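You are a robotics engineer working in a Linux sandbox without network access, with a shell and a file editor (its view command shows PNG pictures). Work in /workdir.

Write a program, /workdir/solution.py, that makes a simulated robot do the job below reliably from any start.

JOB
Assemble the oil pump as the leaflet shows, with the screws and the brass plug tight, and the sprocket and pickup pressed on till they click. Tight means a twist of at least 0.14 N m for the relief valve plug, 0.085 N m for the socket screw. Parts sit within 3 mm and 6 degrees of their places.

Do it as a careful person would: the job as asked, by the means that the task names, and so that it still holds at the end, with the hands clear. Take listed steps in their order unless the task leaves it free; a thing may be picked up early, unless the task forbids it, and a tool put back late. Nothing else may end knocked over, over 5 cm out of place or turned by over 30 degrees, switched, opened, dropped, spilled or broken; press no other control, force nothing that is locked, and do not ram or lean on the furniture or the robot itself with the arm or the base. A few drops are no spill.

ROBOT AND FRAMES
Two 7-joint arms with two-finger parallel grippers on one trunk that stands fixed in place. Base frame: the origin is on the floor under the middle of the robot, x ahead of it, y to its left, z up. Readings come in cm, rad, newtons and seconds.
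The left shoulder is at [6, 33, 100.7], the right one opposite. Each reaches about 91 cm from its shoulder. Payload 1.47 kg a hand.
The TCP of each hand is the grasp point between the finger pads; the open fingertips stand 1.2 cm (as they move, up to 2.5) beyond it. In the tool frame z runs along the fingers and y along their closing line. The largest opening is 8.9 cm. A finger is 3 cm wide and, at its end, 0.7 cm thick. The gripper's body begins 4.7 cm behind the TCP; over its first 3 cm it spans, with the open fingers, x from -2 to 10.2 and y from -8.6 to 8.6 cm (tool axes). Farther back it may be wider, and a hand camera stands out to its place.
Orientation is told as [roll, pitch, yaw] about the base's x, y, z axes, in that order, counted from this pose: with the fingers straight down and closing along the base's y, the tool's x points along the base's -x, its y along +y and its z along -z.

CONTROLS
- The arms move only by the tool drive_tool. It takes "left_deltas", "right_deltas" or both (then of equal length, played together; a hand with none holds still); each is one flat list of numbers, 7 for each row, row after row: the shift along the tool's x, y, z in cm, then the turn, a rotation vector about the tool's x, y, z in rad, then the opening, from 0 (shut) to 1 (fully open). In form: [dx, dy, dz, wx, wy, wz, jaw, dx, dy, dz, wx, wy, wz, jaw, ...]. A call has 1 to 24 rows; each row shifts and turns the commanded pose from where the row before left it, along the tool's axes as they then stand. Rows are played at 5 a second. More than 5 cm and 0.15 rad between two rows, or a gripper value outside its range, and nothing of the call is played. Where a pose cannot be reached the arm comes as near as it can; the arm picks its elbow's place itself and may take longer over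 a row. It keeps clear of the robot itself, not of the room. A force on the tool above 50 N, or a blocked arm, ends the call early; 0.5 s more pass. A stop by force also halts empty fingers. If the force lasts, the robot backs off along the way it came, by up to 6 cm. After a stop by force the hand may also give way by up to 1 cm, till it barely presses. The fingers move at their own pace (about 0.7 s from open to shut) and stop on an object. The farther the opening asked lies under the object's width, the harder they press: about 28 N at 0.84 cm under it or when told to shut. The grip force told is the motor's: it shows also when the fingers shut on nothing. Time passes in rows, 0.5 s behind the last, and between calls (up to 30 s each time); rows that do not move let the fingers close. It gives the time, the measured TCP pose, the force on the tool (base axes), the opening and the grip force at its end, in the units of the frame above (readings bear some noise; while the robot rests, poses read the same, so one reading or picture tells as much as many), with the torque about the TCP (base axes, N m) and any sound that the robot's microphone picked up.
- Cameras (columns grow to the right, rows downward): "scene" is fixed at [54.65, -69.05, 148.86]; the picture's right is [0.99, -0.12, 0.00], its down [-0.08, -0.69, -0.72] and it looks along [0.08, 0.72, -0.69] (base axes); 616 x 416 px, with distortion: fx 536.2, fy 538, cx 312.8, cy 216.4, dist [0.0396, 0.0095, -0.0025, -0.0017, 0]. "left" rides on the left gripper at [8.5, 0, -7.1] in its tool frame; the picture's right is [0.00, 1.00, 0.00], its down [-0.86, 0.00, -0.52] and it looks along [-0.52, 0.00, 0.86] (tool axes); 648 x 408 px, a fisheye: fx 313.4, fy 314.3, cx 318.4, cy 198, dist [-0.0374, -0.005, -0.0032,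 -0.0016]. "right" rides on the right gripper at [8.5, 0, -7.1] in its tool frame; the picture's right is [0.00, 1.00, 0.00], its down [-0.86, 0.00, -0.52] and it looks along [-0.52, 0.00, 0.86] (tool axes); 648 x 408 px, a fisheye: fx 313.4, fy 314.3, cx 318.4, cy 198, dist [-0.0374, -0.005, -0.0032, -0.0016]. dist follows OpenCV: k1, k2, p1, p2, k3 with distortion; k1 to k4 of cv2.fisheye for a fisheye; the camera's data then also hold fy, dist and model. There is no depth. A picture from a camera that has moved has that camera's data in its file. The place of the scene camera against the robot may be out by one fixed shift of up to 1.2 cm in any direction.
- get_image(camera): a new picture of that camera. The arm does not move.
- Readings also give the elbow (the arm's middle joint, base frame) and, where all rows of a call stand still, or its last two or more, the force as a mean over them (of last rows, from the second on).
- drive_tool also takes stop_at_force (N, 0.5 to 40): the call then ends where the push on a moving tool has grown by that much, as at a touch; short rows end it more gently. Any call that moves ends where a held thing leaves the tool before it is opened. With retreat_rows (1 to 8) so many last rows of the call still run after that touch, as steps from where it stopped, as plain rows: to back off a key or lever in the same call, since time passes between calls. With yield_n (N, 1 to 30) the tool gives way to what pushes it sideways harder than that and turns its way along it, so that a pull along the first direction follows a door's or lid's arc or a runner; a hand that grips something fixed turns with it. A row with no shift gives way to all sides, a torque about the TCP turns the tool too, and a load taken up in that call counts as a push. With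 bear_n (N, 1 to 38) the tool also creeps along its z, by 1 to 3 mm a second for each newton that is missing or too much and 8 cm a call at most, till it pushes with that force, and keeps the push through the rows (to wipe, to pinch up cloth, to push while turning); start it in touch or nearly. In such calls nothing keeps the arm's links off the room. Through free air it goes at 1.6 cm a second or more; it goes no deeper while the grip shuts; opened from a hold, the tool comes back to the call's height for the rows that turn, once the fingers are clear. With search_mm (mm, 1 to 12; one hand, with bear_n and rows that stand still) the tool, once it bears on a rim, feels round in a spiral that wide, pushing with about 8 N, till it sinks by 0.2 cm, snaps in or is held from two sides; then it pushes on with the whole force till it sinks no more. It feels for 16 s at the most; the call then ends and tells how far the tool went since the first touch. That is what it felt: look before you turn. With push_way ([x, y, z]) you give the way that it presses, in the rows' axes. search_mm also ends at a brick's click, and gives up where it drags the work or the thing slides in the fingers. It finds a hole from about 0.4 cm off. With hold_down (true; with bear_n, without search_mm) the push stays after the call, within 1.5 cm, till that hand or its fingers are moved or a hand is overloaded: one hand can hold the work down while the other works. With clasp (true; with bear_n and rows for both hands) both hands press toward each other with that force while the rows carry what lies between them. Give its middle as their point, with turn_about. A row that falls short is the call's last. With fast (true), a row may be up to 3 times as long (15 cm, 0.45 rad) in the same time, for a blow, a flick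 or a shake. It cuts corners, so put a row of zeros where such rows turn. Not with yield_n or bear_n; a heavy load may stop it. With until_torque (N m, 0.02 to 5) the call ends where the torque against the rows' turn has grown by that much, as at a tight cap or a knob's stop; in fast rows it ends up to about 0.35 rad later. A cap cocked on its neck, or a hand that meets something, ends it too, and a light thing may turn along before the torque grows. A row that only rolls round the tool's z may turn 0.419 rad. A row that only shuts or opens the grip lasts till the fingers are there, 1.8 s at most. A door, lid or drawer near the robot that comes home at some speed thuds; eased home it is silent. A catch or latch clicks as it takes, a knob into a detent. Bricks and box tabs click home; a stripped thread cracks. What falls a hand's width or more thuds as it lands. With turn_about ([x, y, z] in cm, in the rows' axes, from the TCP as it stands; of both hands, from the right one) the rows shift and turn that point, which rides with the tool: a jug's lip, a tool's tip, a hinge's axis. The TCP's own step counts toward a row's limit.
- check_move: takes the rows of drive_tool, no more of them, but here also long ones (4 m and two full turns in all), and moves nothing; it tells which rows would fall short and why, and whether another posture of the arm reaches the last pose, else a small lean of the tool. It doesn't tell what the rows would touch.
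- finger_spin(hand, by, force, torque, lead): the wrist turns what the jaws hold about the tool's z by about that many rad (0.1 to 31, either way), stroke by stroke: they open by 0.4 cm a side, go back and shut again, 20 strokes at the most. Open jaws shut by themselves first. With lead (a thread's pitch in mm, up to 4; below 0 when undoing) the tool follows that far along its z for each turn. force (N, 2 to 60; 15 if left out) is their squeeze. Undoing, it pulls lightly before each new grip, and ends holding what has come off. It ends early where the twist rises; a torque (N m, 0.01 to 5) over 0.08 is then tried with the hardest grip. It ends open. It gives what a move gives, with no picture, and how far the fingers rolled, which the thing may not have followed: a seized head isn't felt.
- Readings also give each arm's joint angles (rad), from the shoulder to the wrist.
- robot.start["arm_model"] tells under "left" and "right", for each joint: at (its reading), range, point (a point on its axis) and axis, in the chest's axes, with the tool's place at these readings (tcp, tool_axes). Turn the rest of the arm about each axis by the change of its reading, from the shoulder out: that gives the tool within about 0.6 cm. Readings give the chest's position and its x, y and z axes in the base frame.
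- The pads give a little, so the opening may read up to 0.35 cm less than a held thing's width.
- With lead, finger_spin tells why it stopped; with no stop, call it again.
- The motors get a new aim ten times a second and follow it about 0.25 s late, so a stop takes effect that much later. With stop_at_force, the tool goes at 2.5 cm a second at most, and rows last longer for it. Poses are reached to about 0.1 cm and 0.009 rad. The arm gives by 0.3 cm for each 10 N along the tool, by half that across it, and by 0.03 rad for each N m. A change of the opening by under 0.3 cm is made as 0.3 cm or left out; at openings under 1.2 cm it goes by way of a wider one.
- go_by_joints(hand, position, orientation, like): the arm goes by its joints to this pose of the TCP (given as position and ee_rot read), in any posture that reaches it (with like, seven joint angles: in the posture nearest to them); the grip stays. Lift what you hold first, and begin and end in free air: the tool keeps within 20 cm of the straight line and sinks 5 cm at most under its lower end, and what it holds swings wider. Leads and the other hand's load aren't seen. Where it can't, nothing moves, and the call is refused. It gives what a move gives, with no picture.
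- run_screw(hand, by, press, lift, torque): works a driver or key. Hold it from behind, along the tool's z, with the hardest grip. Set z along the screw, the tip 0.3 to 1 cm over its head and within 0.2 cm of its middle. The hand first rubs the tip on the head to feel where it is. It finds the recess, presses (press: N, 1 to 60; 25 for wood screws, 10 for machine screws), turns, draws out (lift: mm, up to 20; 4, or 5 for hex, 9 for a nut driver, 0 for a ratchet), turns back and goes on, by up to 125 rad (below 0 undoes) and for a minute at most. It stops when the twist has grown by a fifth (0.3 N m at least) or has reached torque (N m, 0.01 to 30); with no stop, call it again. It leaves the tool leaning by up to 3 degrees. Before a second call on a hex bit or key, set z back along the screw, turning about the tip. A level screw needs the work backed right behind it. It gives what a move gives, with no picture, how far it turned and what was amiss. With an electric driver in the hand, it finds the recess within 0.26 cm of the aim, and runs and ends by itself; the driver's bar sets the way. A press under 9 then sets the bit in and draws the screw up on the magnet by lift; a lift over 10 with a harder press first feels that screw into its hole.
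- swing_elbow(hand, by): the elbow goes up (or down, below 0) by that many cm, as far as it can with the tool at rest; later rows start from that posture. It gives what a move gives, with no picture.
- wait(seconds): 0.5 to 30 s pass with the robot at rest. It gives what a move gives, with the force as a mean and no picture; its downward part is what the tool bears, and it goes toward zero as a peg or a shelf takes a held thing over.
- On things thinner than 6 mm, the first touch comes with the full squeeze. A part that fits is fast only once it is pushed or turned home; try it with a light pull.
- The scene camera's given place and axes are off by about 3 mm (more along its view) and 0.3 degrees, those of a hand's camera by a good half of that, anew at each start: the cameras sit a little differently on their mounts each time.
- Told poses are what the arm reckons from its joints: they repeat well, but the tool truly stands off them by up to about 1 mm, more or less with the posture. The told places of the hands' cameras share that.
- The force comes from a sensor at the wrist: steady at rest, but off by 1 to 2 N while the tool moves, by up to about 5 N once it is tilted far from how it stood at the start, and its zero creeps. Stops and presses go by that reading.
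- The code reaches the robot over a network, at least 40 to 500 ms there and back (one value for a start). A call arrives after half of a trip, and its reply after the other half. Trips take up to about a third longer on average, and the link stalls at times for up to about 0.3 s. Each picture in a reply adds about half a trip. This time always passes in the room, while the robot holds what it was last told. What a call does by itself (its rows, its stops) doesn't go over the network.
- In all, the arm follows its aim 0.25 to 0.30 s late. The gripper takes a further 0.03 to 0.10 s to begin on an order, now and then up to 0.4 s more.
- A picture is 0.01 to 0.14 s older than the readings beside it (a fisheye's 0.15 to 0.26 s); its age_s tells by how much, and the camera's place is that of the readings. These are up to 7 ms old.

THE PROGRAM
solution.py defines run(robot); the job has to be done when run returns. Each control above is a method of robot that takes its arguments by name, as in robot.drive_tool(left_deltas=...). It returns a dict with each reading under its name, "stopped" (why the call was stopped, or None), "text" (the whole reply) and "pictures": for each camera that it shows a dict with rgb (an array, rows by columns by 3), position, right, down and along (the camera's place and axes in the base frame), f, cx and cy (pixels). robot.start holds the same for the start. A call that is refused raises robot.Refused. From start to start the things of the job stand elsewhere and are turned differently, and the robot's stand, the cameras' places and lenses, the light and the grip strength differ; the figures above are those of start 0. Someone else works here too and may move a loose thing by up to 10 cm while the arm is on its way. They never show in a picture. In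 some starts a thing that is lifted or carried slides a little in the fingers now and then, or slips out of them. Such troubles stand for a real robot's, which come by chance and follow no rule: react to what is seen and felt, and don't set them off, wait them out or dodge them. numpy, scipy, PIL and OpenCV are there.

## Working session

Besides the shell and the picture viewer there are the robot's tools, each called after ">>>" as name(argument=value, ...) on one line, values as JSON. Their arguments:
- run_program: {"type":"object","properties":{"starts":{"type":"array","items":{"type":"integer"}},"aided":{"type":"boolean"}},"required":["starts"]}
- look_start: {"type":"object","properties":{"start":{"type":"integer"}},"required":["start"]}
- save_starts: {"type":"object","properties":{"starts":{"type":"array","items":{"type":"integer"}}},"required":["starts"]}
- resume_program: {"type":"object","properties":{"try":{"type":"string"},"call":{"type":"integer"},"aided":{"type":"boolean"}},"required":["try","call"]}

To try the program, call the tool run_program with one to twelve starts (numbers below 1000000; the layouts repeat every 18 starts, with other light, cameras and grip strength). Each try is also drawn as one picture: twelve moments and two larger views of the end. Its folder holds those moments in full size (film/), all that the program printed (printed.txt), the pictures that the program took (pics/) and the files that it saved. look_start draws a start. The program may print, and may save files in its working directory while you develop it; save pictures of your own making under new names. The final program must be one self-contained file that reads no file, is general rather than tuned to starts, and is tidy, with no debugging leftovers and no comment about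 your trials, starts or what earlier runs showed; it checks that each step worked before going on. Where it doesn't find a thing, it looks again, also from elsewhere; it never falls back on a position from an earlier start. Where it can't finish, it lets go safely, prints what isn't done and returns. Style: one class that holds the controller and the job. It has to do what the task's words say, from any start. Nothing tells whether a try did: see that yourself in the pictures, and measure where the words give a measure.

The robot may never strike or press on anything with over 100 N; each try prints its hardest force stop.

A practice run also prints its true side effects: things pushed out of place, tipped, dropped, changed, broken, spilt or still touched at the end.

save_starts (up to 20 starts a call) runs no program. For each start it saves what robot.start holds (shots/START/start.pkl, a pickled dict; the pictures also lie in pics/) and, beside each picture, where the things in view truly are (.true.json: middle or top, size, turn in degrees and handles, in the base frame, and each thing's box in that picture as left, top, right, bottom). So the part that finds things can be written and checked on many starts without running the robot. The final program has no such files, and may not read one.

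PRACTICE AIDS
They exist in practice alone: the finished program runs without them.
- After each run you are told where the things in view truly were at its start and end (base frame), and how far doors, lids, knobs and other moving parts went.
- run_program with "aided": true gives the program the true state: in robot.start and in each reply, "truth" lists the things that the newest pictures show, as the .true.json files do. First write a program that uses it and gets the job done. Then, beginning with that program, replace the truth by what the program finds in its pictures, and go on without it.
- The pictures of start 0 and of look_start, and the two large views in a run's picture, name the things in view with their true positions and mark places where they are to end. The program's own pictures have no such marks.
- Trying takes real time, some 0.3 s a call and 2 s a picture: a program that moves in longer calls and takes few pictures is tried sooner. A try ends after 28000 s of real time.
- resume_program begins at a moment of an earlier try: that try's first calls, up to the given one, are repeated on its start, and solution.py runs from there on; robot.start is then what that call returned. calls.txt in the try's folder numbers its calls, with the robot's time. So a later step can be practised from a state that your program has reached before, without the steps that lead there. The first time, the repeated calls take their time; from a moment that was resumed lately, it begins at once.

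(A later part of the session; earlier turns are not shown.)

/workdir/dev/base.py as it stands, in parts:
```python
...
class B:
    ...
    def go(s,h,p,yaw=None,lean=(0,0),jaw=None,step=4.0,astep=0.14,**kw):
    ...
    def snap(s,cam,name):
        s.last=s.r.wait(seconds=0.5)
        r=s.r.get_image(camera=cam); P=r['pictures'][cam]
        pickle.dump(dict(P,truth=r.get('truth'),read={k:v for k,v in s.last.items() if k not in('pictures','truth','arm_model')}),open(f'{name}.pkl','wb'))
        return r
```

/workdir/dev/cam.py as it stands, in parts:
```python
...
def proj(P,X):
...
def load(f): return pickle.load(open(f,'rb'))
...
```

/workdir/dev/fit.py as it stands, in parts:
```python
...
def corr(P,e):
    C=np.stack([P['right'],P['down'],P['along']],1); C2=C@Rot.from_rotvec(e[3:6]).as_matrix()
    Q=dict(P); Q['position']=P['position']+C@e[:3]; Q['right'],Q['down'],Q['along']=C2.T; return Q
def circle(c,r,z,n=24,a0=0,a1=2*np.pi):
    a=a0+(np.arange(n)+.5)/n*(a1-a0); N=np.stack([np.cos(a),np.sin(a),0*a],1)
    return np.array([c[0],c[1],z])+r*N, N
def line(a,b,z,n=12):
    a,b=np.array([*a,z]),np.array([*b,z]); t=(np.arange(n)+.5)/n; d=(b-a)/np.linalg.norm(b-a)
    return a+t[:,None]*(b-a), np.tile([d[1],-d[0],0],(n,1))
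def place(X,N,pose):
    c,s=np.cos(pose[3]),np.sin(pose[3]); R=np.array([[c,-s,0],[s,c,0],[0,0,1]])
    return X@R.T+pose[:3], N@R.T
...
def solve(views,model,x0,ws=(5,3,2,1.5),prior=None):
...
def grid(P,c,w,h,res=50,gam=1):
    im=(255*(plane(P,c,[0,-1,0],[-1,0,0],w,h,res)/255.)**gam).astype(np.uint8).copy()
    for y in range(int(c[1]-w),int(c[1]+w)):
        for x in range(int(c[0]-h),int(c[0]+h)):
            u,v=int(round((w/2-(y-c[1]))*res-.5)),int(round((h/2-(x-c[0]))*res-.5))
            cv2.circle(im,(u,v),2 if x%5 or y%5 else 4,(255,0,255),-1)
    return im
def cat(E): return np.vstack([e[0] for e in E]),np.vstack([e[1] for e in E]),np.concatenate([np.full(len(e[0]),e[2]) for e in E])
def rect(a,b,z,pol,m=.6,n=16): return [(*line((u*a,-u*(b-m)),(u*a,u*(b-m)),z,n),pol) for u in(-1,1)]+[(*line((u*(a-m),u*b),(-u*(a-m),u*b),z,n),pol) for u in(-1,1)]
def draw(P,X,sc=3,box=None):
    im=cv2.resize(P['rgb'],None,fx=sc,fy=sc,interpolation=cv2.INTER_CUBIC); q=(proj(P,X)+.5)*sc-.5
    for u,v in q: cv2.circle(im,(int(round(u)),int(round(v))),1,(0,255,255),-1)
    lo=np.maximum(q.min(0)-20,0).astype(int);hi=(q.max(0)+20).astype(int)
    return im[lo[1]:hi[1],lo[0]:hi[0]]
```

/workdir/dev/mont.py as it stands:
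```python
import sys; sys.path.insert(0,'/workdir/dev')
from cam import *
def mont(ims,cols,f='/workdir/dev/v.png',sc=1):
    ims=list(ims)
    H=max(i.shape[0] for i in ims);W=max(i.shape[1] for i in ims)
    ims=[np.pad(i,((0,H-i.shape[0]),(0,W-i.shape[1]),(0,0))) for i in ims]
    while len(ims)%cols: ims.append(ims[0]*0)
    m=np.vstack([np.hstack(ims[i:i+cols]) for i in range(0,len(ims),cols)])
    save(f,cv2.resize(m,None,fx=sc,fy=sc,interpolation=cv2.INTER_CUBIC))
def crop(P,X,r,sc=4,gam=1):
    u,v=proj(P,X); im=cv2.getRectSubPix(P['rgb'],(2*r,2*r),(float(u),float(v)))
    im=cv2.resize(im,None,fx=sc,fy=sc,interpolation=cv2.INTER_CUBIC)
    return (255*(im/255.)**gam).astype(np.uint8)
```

View /workdir/dev/v.png

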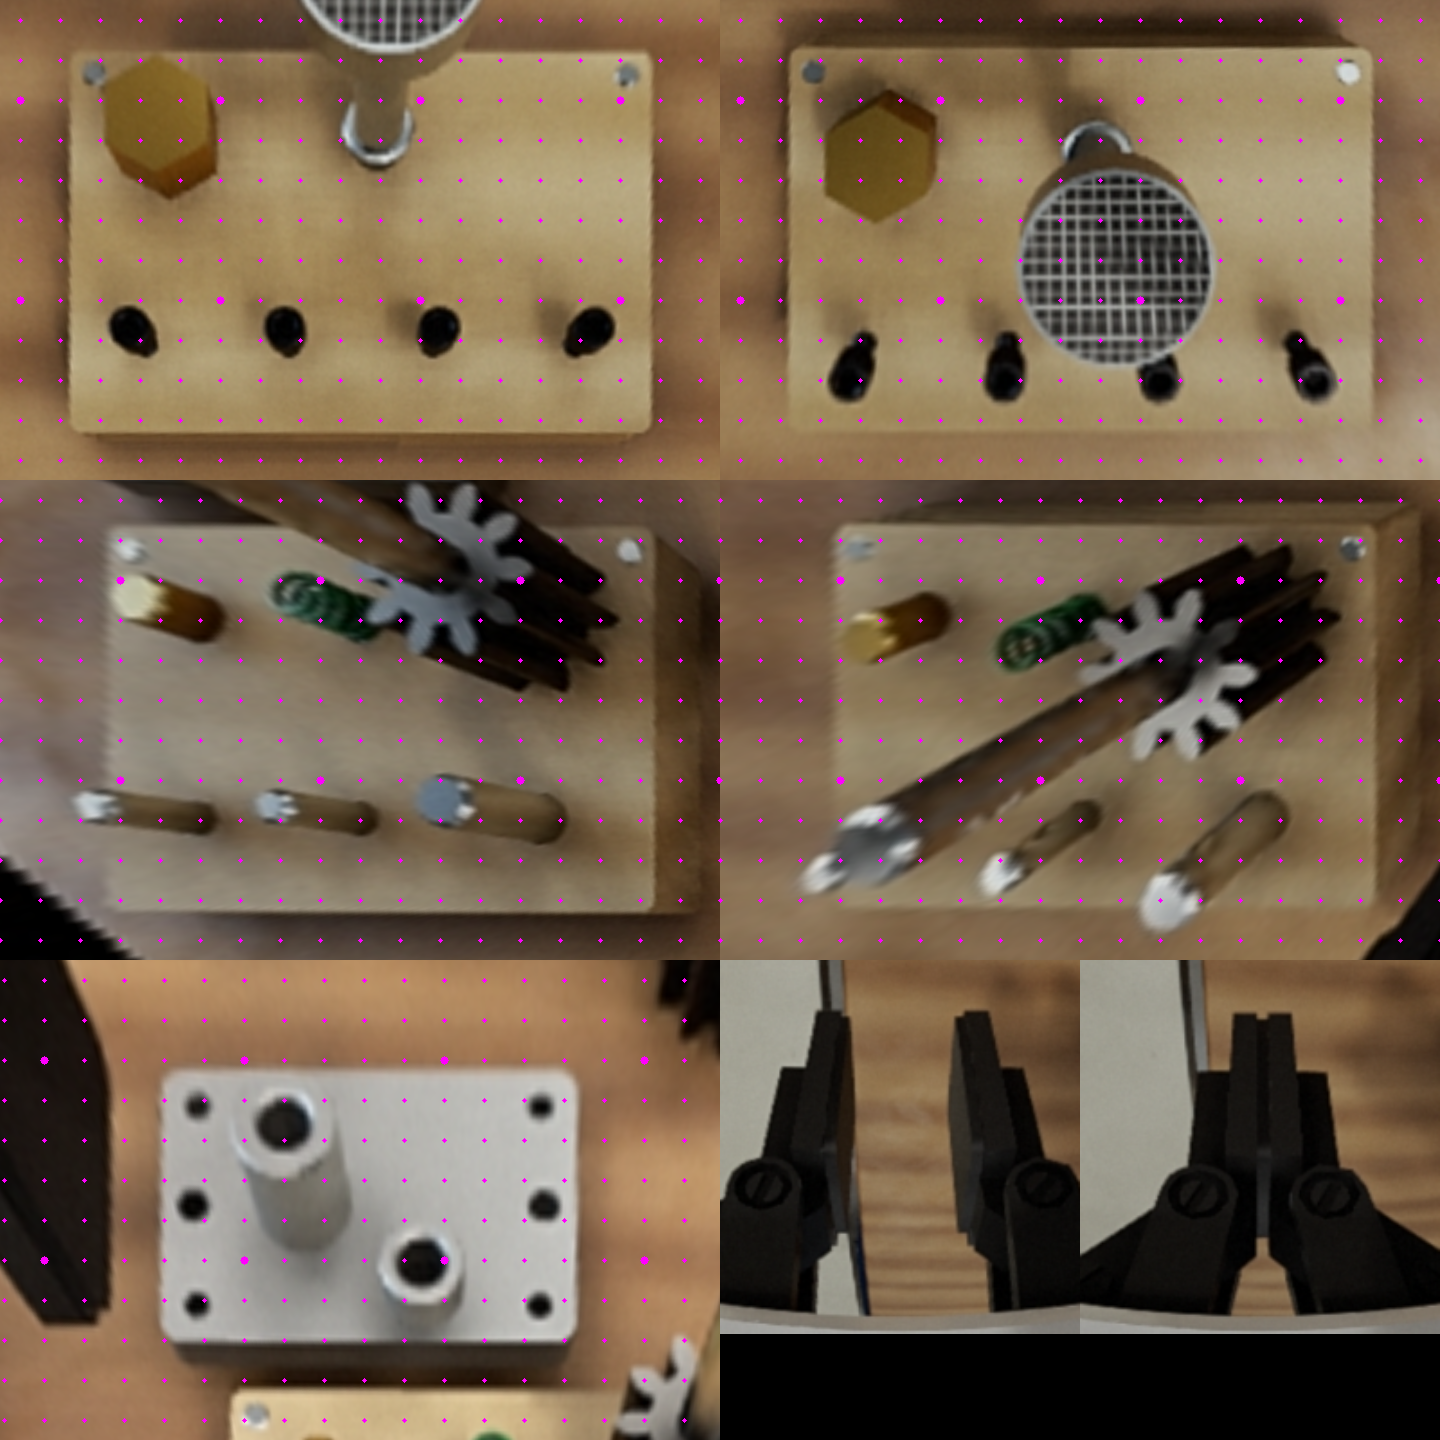

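```bash
cd /workdir/dev; cat > f4.py <<'E'
from fit import *
e=np.load('e10.npy'); Z=np.zeros(6)
L=lambda k:corr(load(f'/workdir/runs/004_start10/{k}.pkl'),e)
def run(V,geo,x0,ws=(4,3,2,1.5),prior=None):
    x=solve(V,lambda x,i:(*geo(x),Z),x0,ws,prior); print(x); return x
R=[L(k) for k in('r0','r1','r2')]
def rack(x):
    X,N,p=cat(rect(x[4],x[5],0,-1)); return (*place(X,N,x[:4]),p)
print('right rack'); x=run(R,rack,[61.45,-23.5,75.5,0,4.75,7.25]); ims=[draw(R[1],rack(x)[0],2)]
print('left rack'); x=run([L(k) for k in('h0','h2','h3','h4','ht0')],rack,[61.55,18.5,75.5,0,4.8,6.8])
print('pickup'); x=run(R,lambda x:cat([(*circle(x,x[3],x[2],40),0)]),[63.9,-23.9,81.1,1.7])
def hexa(x):
    a=x[4]+np.arange(7)*np.pi/3; v=x[:2]+x[3]/np.cos(np.pi/6)*np.stack([np.cos(a),np.sin(a)],1)
    return cat([(*line(v[i]*.85+v[i+1]*.15,v[i+1]*.85+v[i]*.15,x[2],8),0) for i in range(6)])
print('plug'); x=run(R+[L('r3')],hexa,[63.9,-18.7,76.8,1.2,0]); ims.append(draw(R[1],hexa(x)[0],6))
for y in(-18.1,-21.7,-25.3,-28.9):
    x=run(R,lambda x:cat([(*circle(x,x[3],x[2],24),1)]),[58.9,y,76.8,.5],ws=(3,2,1.5))
print('holder');K=[L(k) for k in('k0','k1','k2')]
for zz in (77.5,78,78.5): ims.append(grid(K[2],[75.6,-26.4,zz],8,8,40))
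ims.append(grid(K[0],[75.6,-26.4,78],8,8,40));ims.append(grid(K[0],[75.6,-26.4,84.1],9,8,40));ims.append(grid(K[2],[75.6,-26.4,84.1],9,8,40))
print('sprocket');S=[L(k) for k in('sp0','sp1','ht0')]
x=run(S,lambda x:cat([(*circle(x,x[3],x[2],24),1)]),[77,-9.8,75.6,.6])
print('cover');Q=[load('/workdir/runs/004_start10/q0.pkl')]
def cover(x):
    E=rect(5.2,3.4,0,-1)+[(*circle((u*4.3,v*2.5),x[4],0,12),1) for u in(1,-1) for v in(1,-1)]+[(*circle((u*4.4,0),x[5],0,12),1) for u in(1,-1)]
    E+=[(*circle((-1.62,0),x[6],x[7],16),1),(*circle((-1.62,0),x[8],x[7],16),0),(*circle(x[9:11],x[11],x[12],16),1),(*circle(x[9:11],x[13],x[12],16),0)]
    X,N,p=cat(E); return (*place(X,N,x[:4]),p)
x=run(Q,cover,[71.35,21.87,74.7,-np.pi/2,.33,.42,.62,2,1.1,1.2,-2.2,.62,.9,1.0],ws=(6,4,3,2,1.5)); ims.append(draw(Q[0],cover(x)[0],4))
x=run([L(k) for k in('h3','ht0','h2')],cover,[71.5,22.1,74.7,-np.pi/2]+list(x[4:]),ws=(3,2,1.5))
mont(ims,3)
# finger tips
P=L('f0'); Rt=Rot.from_euler('xyz',P['read']['right_ee_rot']).as_matrix()@np.diag([-1.,1,-1]); p=np.array(P['read']['right_position'])
print('cam in tool',Rt.T@(load('/workdir/runs/004_start10/f0.pkl')['position']-p), Rt.T@load('/workdir/runs/004_start10/f0.pkl')['along'])
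for X in([1.5,0,2.5],[1.5,.7,2.5],[1.5,-.7,2.5],[-1.5,0,2.5],[0,0,2.5],[1.5,0,0],[1.5,0,-1.2]): print(X,proj(P,p+Rt@X))
print('tip seen',(1233-1080)/1.8+220,(1291-1080)/1.8+220,(1014-960)/1.8+200)
E
python3 f4.py
```

```text
right rack
median resid 0.20355045509327402 178
[ 61.48  -23.523  75.454   0.      4.797   7.295]
left rack
median resid 0.174957485531235 229
[61.545 18.455 75.454 -0.001  4.814  6.809]
pickup
median resid 0.3631666866198839 92
[ 63.851 -23.922  80.981   1.634]
plug
median resid 0.1703840745153615 165
[ 63.877 -18.743  76.742   1.202   0.009]
median resid 0.2509892115371615 55
[ 58.888 -18.131  76.772   0.495]
median resid 0.2056262053375418 54
[ 58.881 -21.724  76.753   0.494]
median resid 0.22462990936411323 58
[ 58.876 -25.319  76.752   0.492]
median resid 0.1921615136443836 50
[ 58.876 -28.921  76.727   0.496]
holder
sprocket
median resid 0.1623257466032541 69
[76.965 -9.864 75.446  0.61 ]
cover
median resid 0.11276215237308321 200
[71.383 21.886 74.665 -1.573  0.286  0.374  0.593  1.81   0.593  1.095  1.046  0.71  -2.68   0.71 ]
median resid 0.1182912947235408 300
[71.529 21.983 74.764 -1.576  0.297  0.384  0.615  1.846  0.615  2.916  1.6    1.997  0.092  1.804]
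cam in tool [ 8.46  -0.031 -6.99 ] [-0.516  0.     0.857]
[1.5, 0, 2.5] [321.991 226.038]
[1.5, 0.7, 2.5] [340.481 226.002]
[1.5, -0.7, 2.5] [303.471 226.002]
[-1.5, 0, 2.5] [321.392 281.1  ]
[0, 0, 2.5] [321.679 255.752]
[1.5, 0, 0] [322.774 272.743]
[1.5, 0, -1.2] [323.231 301.595]
tip seen 305.0 337.22222222222223 230.0
```

View /workdir/dev/v.png

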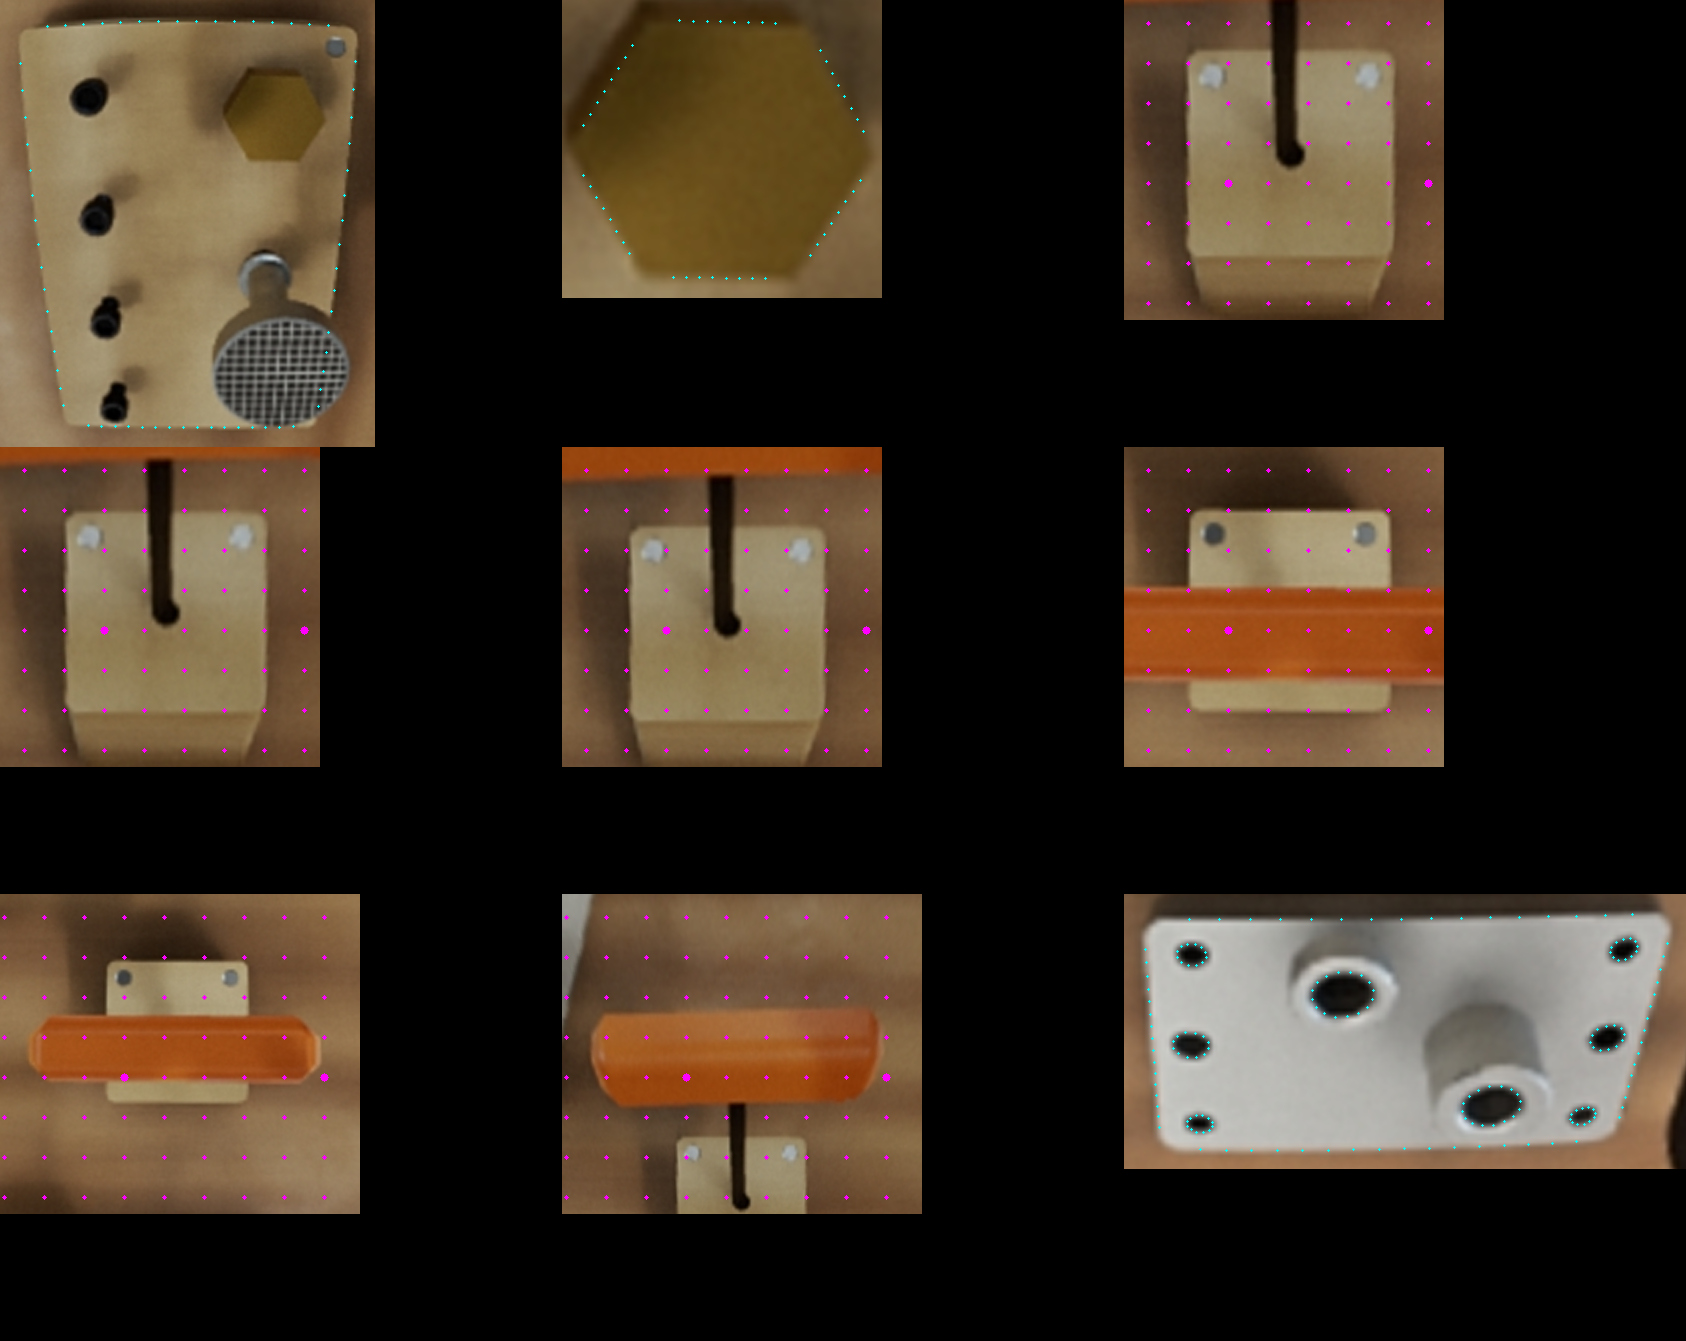

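```bash
cd /workdir; cat dev/base.py > solution.py; cat >> solution.py <<'E'
def run(robot):
    import io,contextlib
    b=B(robot); t0=time.time()
    for h,sg in(('left',1),('right',-1)):
        try:
            b.last=robot.go_by_joints(hand=h,position=[45,sg*28,100],orientation=[0,0,np.pi],like=[0.3,-0.2,-0.2,2.1,0,1.2,0.1])
            print(h,b.last[h+'_joint angles'],b.last[h+'_position'],b.last['stopped'],b.last['clock'])
        except robot.Refused as e: print('refused',e)
        b.yaw[h]=sg*np.pi
    with contextlib.redirect_stdout(io.StringIO()):
        b.go('left',[64.1,19,93.3],180,(35,0)); b.snap('left','s0')
        b.go('left',[50,35,98],180)
        b.go('right',[64.1,-23,93.3],-180,(35,0)); b.snap('right','s2')
        b.go('right',[64.1,-2,93.3],-180,(35,0)); b.snap('right','s1')
    print(b.last['right_joint angles'],b.last['clock'],round(time.time()-t0))
E
```

```text
(no output)
```

>>> run_program(starts=[2,6,15])

```text
start 2: the program ran to its end; ended at 20 s after 12 calls; force stops 0; side effects: none; picture: runs/005_start2/film.png
truly, at the start (base frame, cm): pump housing middle [68.6, -2.0, 76.7], turned -67.0 degrees; dowel pin middle [59.0, 23.0, 75.9], turned -90.0 degrees; dowel pin middle [59.0, 19.0, 75.9], turned -90.0 degrees; idler spindle middle [59.0, 14.5, 76.2], turned -90.0 degrees; idler gear middle [72.8, 14.1, 75.1], turned -69.0 degrees; drive gear middle [64.0, 14.5, 78.2], turned -90.0 degrees; relief plunger middle [64.0, 23.0, 75.6], turned -90.0 degrees; relief spring middle [64.0, 19.0, 75.8], turned -90.0 degrees; pump cover middle [82.3, 11.9, 75.3], turned -91.0 degrees; socket screw middle [58.9, -18.1, 75.8], turned -90.0 degrees; socket screw middle [58.9, -21.7, 75.8], turned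 -90.0 degrees; socket screw middle [58.9, -25.3, 75.8], turned -90.0 degrees; socket screw middle [58.9, -28.9, 75.8], turned -90.0 degrees; relief valve plug middle [63.9, -18.7, 75.8], turned -90.0 degrees; drive sprocket middle [69.7, -17.0, 74.8], turned -107.0 degrees; oil pickup middle [63.9, -23.9, 77.9], turned -90.0 degrees
truly, at the end (base frame, cm): pump housing middle [68.6, -2.0, 76.7], turned -67.0 degrees; dowel pin middle [59.0, 23.0, 75.9], turned -90.0 degrees; dowel pin middle [59.0, 19.0, 75.9], turned -90.0 degrees; idler spindle middle [59.0, 14.5, 76.2], turned -90.0 degrees; idler gear middle [72.8, 14.1, 75.1], turned -69.0 degrees; drive gear middle [64.0, 14.5, 78.2], turned -90.0 degrees; relief plunger middle [64.0, 23.0, 75.6], turned -90.0 degrees; relief spring middle [64.0, 19.0, 75.8], turned -90.0 degrees; pump cover middle [82.3, 11.9, 75.3], turned -91.0 degrees; socket screw middle [58.9, -18.1, 75.8], turned -90.0 degrees; socket screw middle [58.9, -21.7, 75.8], turned -90.0 degrees; socket screw middle [58.9, -25.3, 75.8], turned -90.0 degrees; socket screw middle [58.9, -28.9, 75.8], turned -90.0 degrees; relief valve plug middle [63.9, -18.7, 75.8], turned -90.0 degrees; drive sprocket middle [69.7, -17.0, 74.8], turned -107.0 degrees; oil pickup middle [63.9, -23.9, 77.9], turned -90.0 degrees
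left [0.274, -0.283, -0.131, 2.234, -0.04, 1.187, 0.162] [44.94, 27.96, 99.98] None 3.4
right [0.281, -0.279, -0.138, 2.232, -0.042, 1.185, 0.168] [45.02, -27.98, 99.92] None 7.0
[0.649, 0.377, -0.127, 1.854, -0.618, 0.449, 1.04] 19.5 19

start 6: the program ran to its end; ended at 24 s after 12 calls; force stops 0; side effects: none; picture: runs/005_start6/film.png
truly, at the start (base frame, cm): pump housing middle [74.0, -4.7, 76.7], turned -86.0 degrees; dowel pin middle [59.0, 23.0, 75.9], turned -90.0 degrees; dowel pin middle [59.0, 19.0, 75.9], turned -90.0 degrees; idler spindle middle [59.0, 14.5, 76.2], turned -90.0 degrees; idler gear middle [65.0, 0.7, 75.1], turned -95.0 degrees; drive gear middle [64.0, 14.5, 78.2], turned -90.0 degrees; relief plunger middle [64.0, 23.0, 75.6], turned -90.0 degrees; relief spring middle [64.0, 19.0, 75.8], turned -90.0 degrees; pump cover middle [87.3, 19.1, 75.3], turned -57.0 degrees; socket screw middle [58.9, -18.1, 75.8], turned -90.0 degrees; socket screw middle [58.9, -21.7, 75.8], turned -90.0 degrees; socket screw middle [58.9, -25.3, 75.8], turned -90.0 degrees; socket screw middle [58.9, -28.9, 75.8], turned -90.0 degrees; relief valve plug middle [63.9, -18.7, 75.8], turned -90.0 degrees; drive sprocket middle [73.5, -17.6, 74.8], turned -97.0 degrees; oil pickup middle [63.9, -23.9, 77.9], turned -90.0 degrees
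truly, at the end (base frame, cm): pump housing middle [74.0, -4.7, 76.7], turned -86.0 degrees; dowel pin middle [59.0, 23.0, 75.9], turned -90.0 degrees; dowel pin middle [59.0, 19.0, 75.9], turned -90.0 degrees; idler spindle middle [59.0, 14.5, 76.2], turned -90.0 degrees; idler gear middle [65.0, 0.7, 75.1], turned -95.0 degrees; drive gear middle [64.0, 14.5, 78.2], turned -90.0 degrees; relief plunger middle [64.0, 23.0, 75.6], turned -90.0 degrees; relief spring middle [64.0, 19.0, 75.8], turned -90.0 degrees; pump cover middle [87.3, 19.1, 75.3], turned -57.0 degrees; socket screw middle [58.9, -18.1, 75.8], turned -90.0 degrees; socket screw middle [58.9, -21.7, 75.8], turned -90.0 degrees; socket screw middle [58.9, -25.3, 75.8], turned -90.0 degrees; socket screw middle [58.9, -28.9, 75.8], turned -90.0 degrees; relief valve plug middle [63.9, -18.7, 75.8], turned -90.0 degrees; drive sprocket middle [73.5, -17.6, 74.8], turned -97.0 degrees; oil pickup middle [63.9, -23.9, 77.9], turned -90.0 degrees
left [0.255, -0.276, -0.117, 2.229, -0.033, 1.19, 0.161] [44.98, 28.02, 99.99] None 4.1
right [0.274, -0.279, -0.133, 2.232, -0.038, 1.187, 0.159] [44.96, -28.0, 99.99] None 8.0
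[0.637, 0.377, -0.115, 1.854, -0.627, 0.452, 1.045] 23.1 21

start 15: the program ran to its end; ended at 19 s after 12 calls; force stops 0; side effects: none; picture: runs/005_start15/film.png
truly, at the start (base frame, cm): pump housing middle [71.2, -2.6, 76.7], turned -77.0 degrees; dowel pin middle [59.0, 23.0, 75.9], turned -90.0 degrees; dowel pin middle [59.0, 19.0, 75.9], turned -90.0 degrees; idler spindle middle [59.0, 14.5, 76.2], turned -90.0 degrees; idler gear middle [81.1, 9.8, 75.1], turned -123.0 degrees; drive gear middle [64.0, 14.5, 78.2], turned -90.0 degrees; relief plunger middle [64.0, 23.0, 75.6], turned -90.0 degrees; relief spring middle [64.0, 19.0, 75.8], turned -90.0 degrees; pump cover middle [72.3, 25.3, 75.3], turned -74.0 degrees; socket screw middle [58.9, -18.1, 75.8], turned -90.0 degrees; socket screw middle [58.9, -21.7, 75.8], turned -90.0 degrees; socket screw middle [58.9, -25.3, 75.8], turned -90.0 degrees; socket screw middle [58.9, -28.9, 75.8], turned -90.0 degrees; relief valve plug middle [63.9, -18.7, 75.8], turned -90.0 degrees; drive sprocket middle [82.7, -6.9, 74.8], turned -66.0 degrees; oil pickup middle [63.9, -23.9, 77.9], turned -90.0 degrees
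truly, at the end (base frame, cm): pump housing middle [71.2, -2.6, 76.7], turned -77.0 degrees; dowel pin middle [59.0, 23.0, 75.9], turned -90.0 degrees; dowel pin middle [59.0, 19.0, 75.9], turned -90.0 degrees; idler spindle middle [59.0, 14.5, 76.2], turned -90.0 degrees; idler gear middle [81.1, 9.8, 75.1], turned -123.0 degrees; drive gear middle [64.0, 14.5, 78.2], turned -90.0 degrees; relief plunger middle [64.0, 23.0, 75.6], turned -90.0 degrees; relief spring middle [64.0, 19.0, 75.8], turned -90.0 degrees; pump cover middle [72.3, 25.3, 75.3], turned -74.0 degrees; socket screw middle [58.9, -18.1, 75.8], turned -90.0 degrees; socket screw middle [58.9, -21.7, 75.8], turned -90.0 degrees; socket screw middle [58.9, -25.3, 75.8], turned -90.0 degrees; socket screw middle [58.9, -28.9, 75.8], turned -90.0 degrees; relief valve plug middle [63.9, -18.7, 75.8], turned -90.0 degrees; drive sprocket middle [82.7, -6.9, 74.8], turned -66.0 degrees; oil pickup middle [63.9, -23.9, 77.9], turned -90.0 degrees
left [0.278, -0.276, -0.138, 2.227, -0.037, 1.19, 0.159] [45.01, 27.98, 99.98] None 3.8
right [0.286, -0.281, -0.145, 2.232, -0.038, 1.185, 0.164] [45.0, -28.03, 100.02] None 7.4
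[0.646, 0.375, -0.124, 1.857, -0.614, 0.449, 1.035] 18.5 18
```

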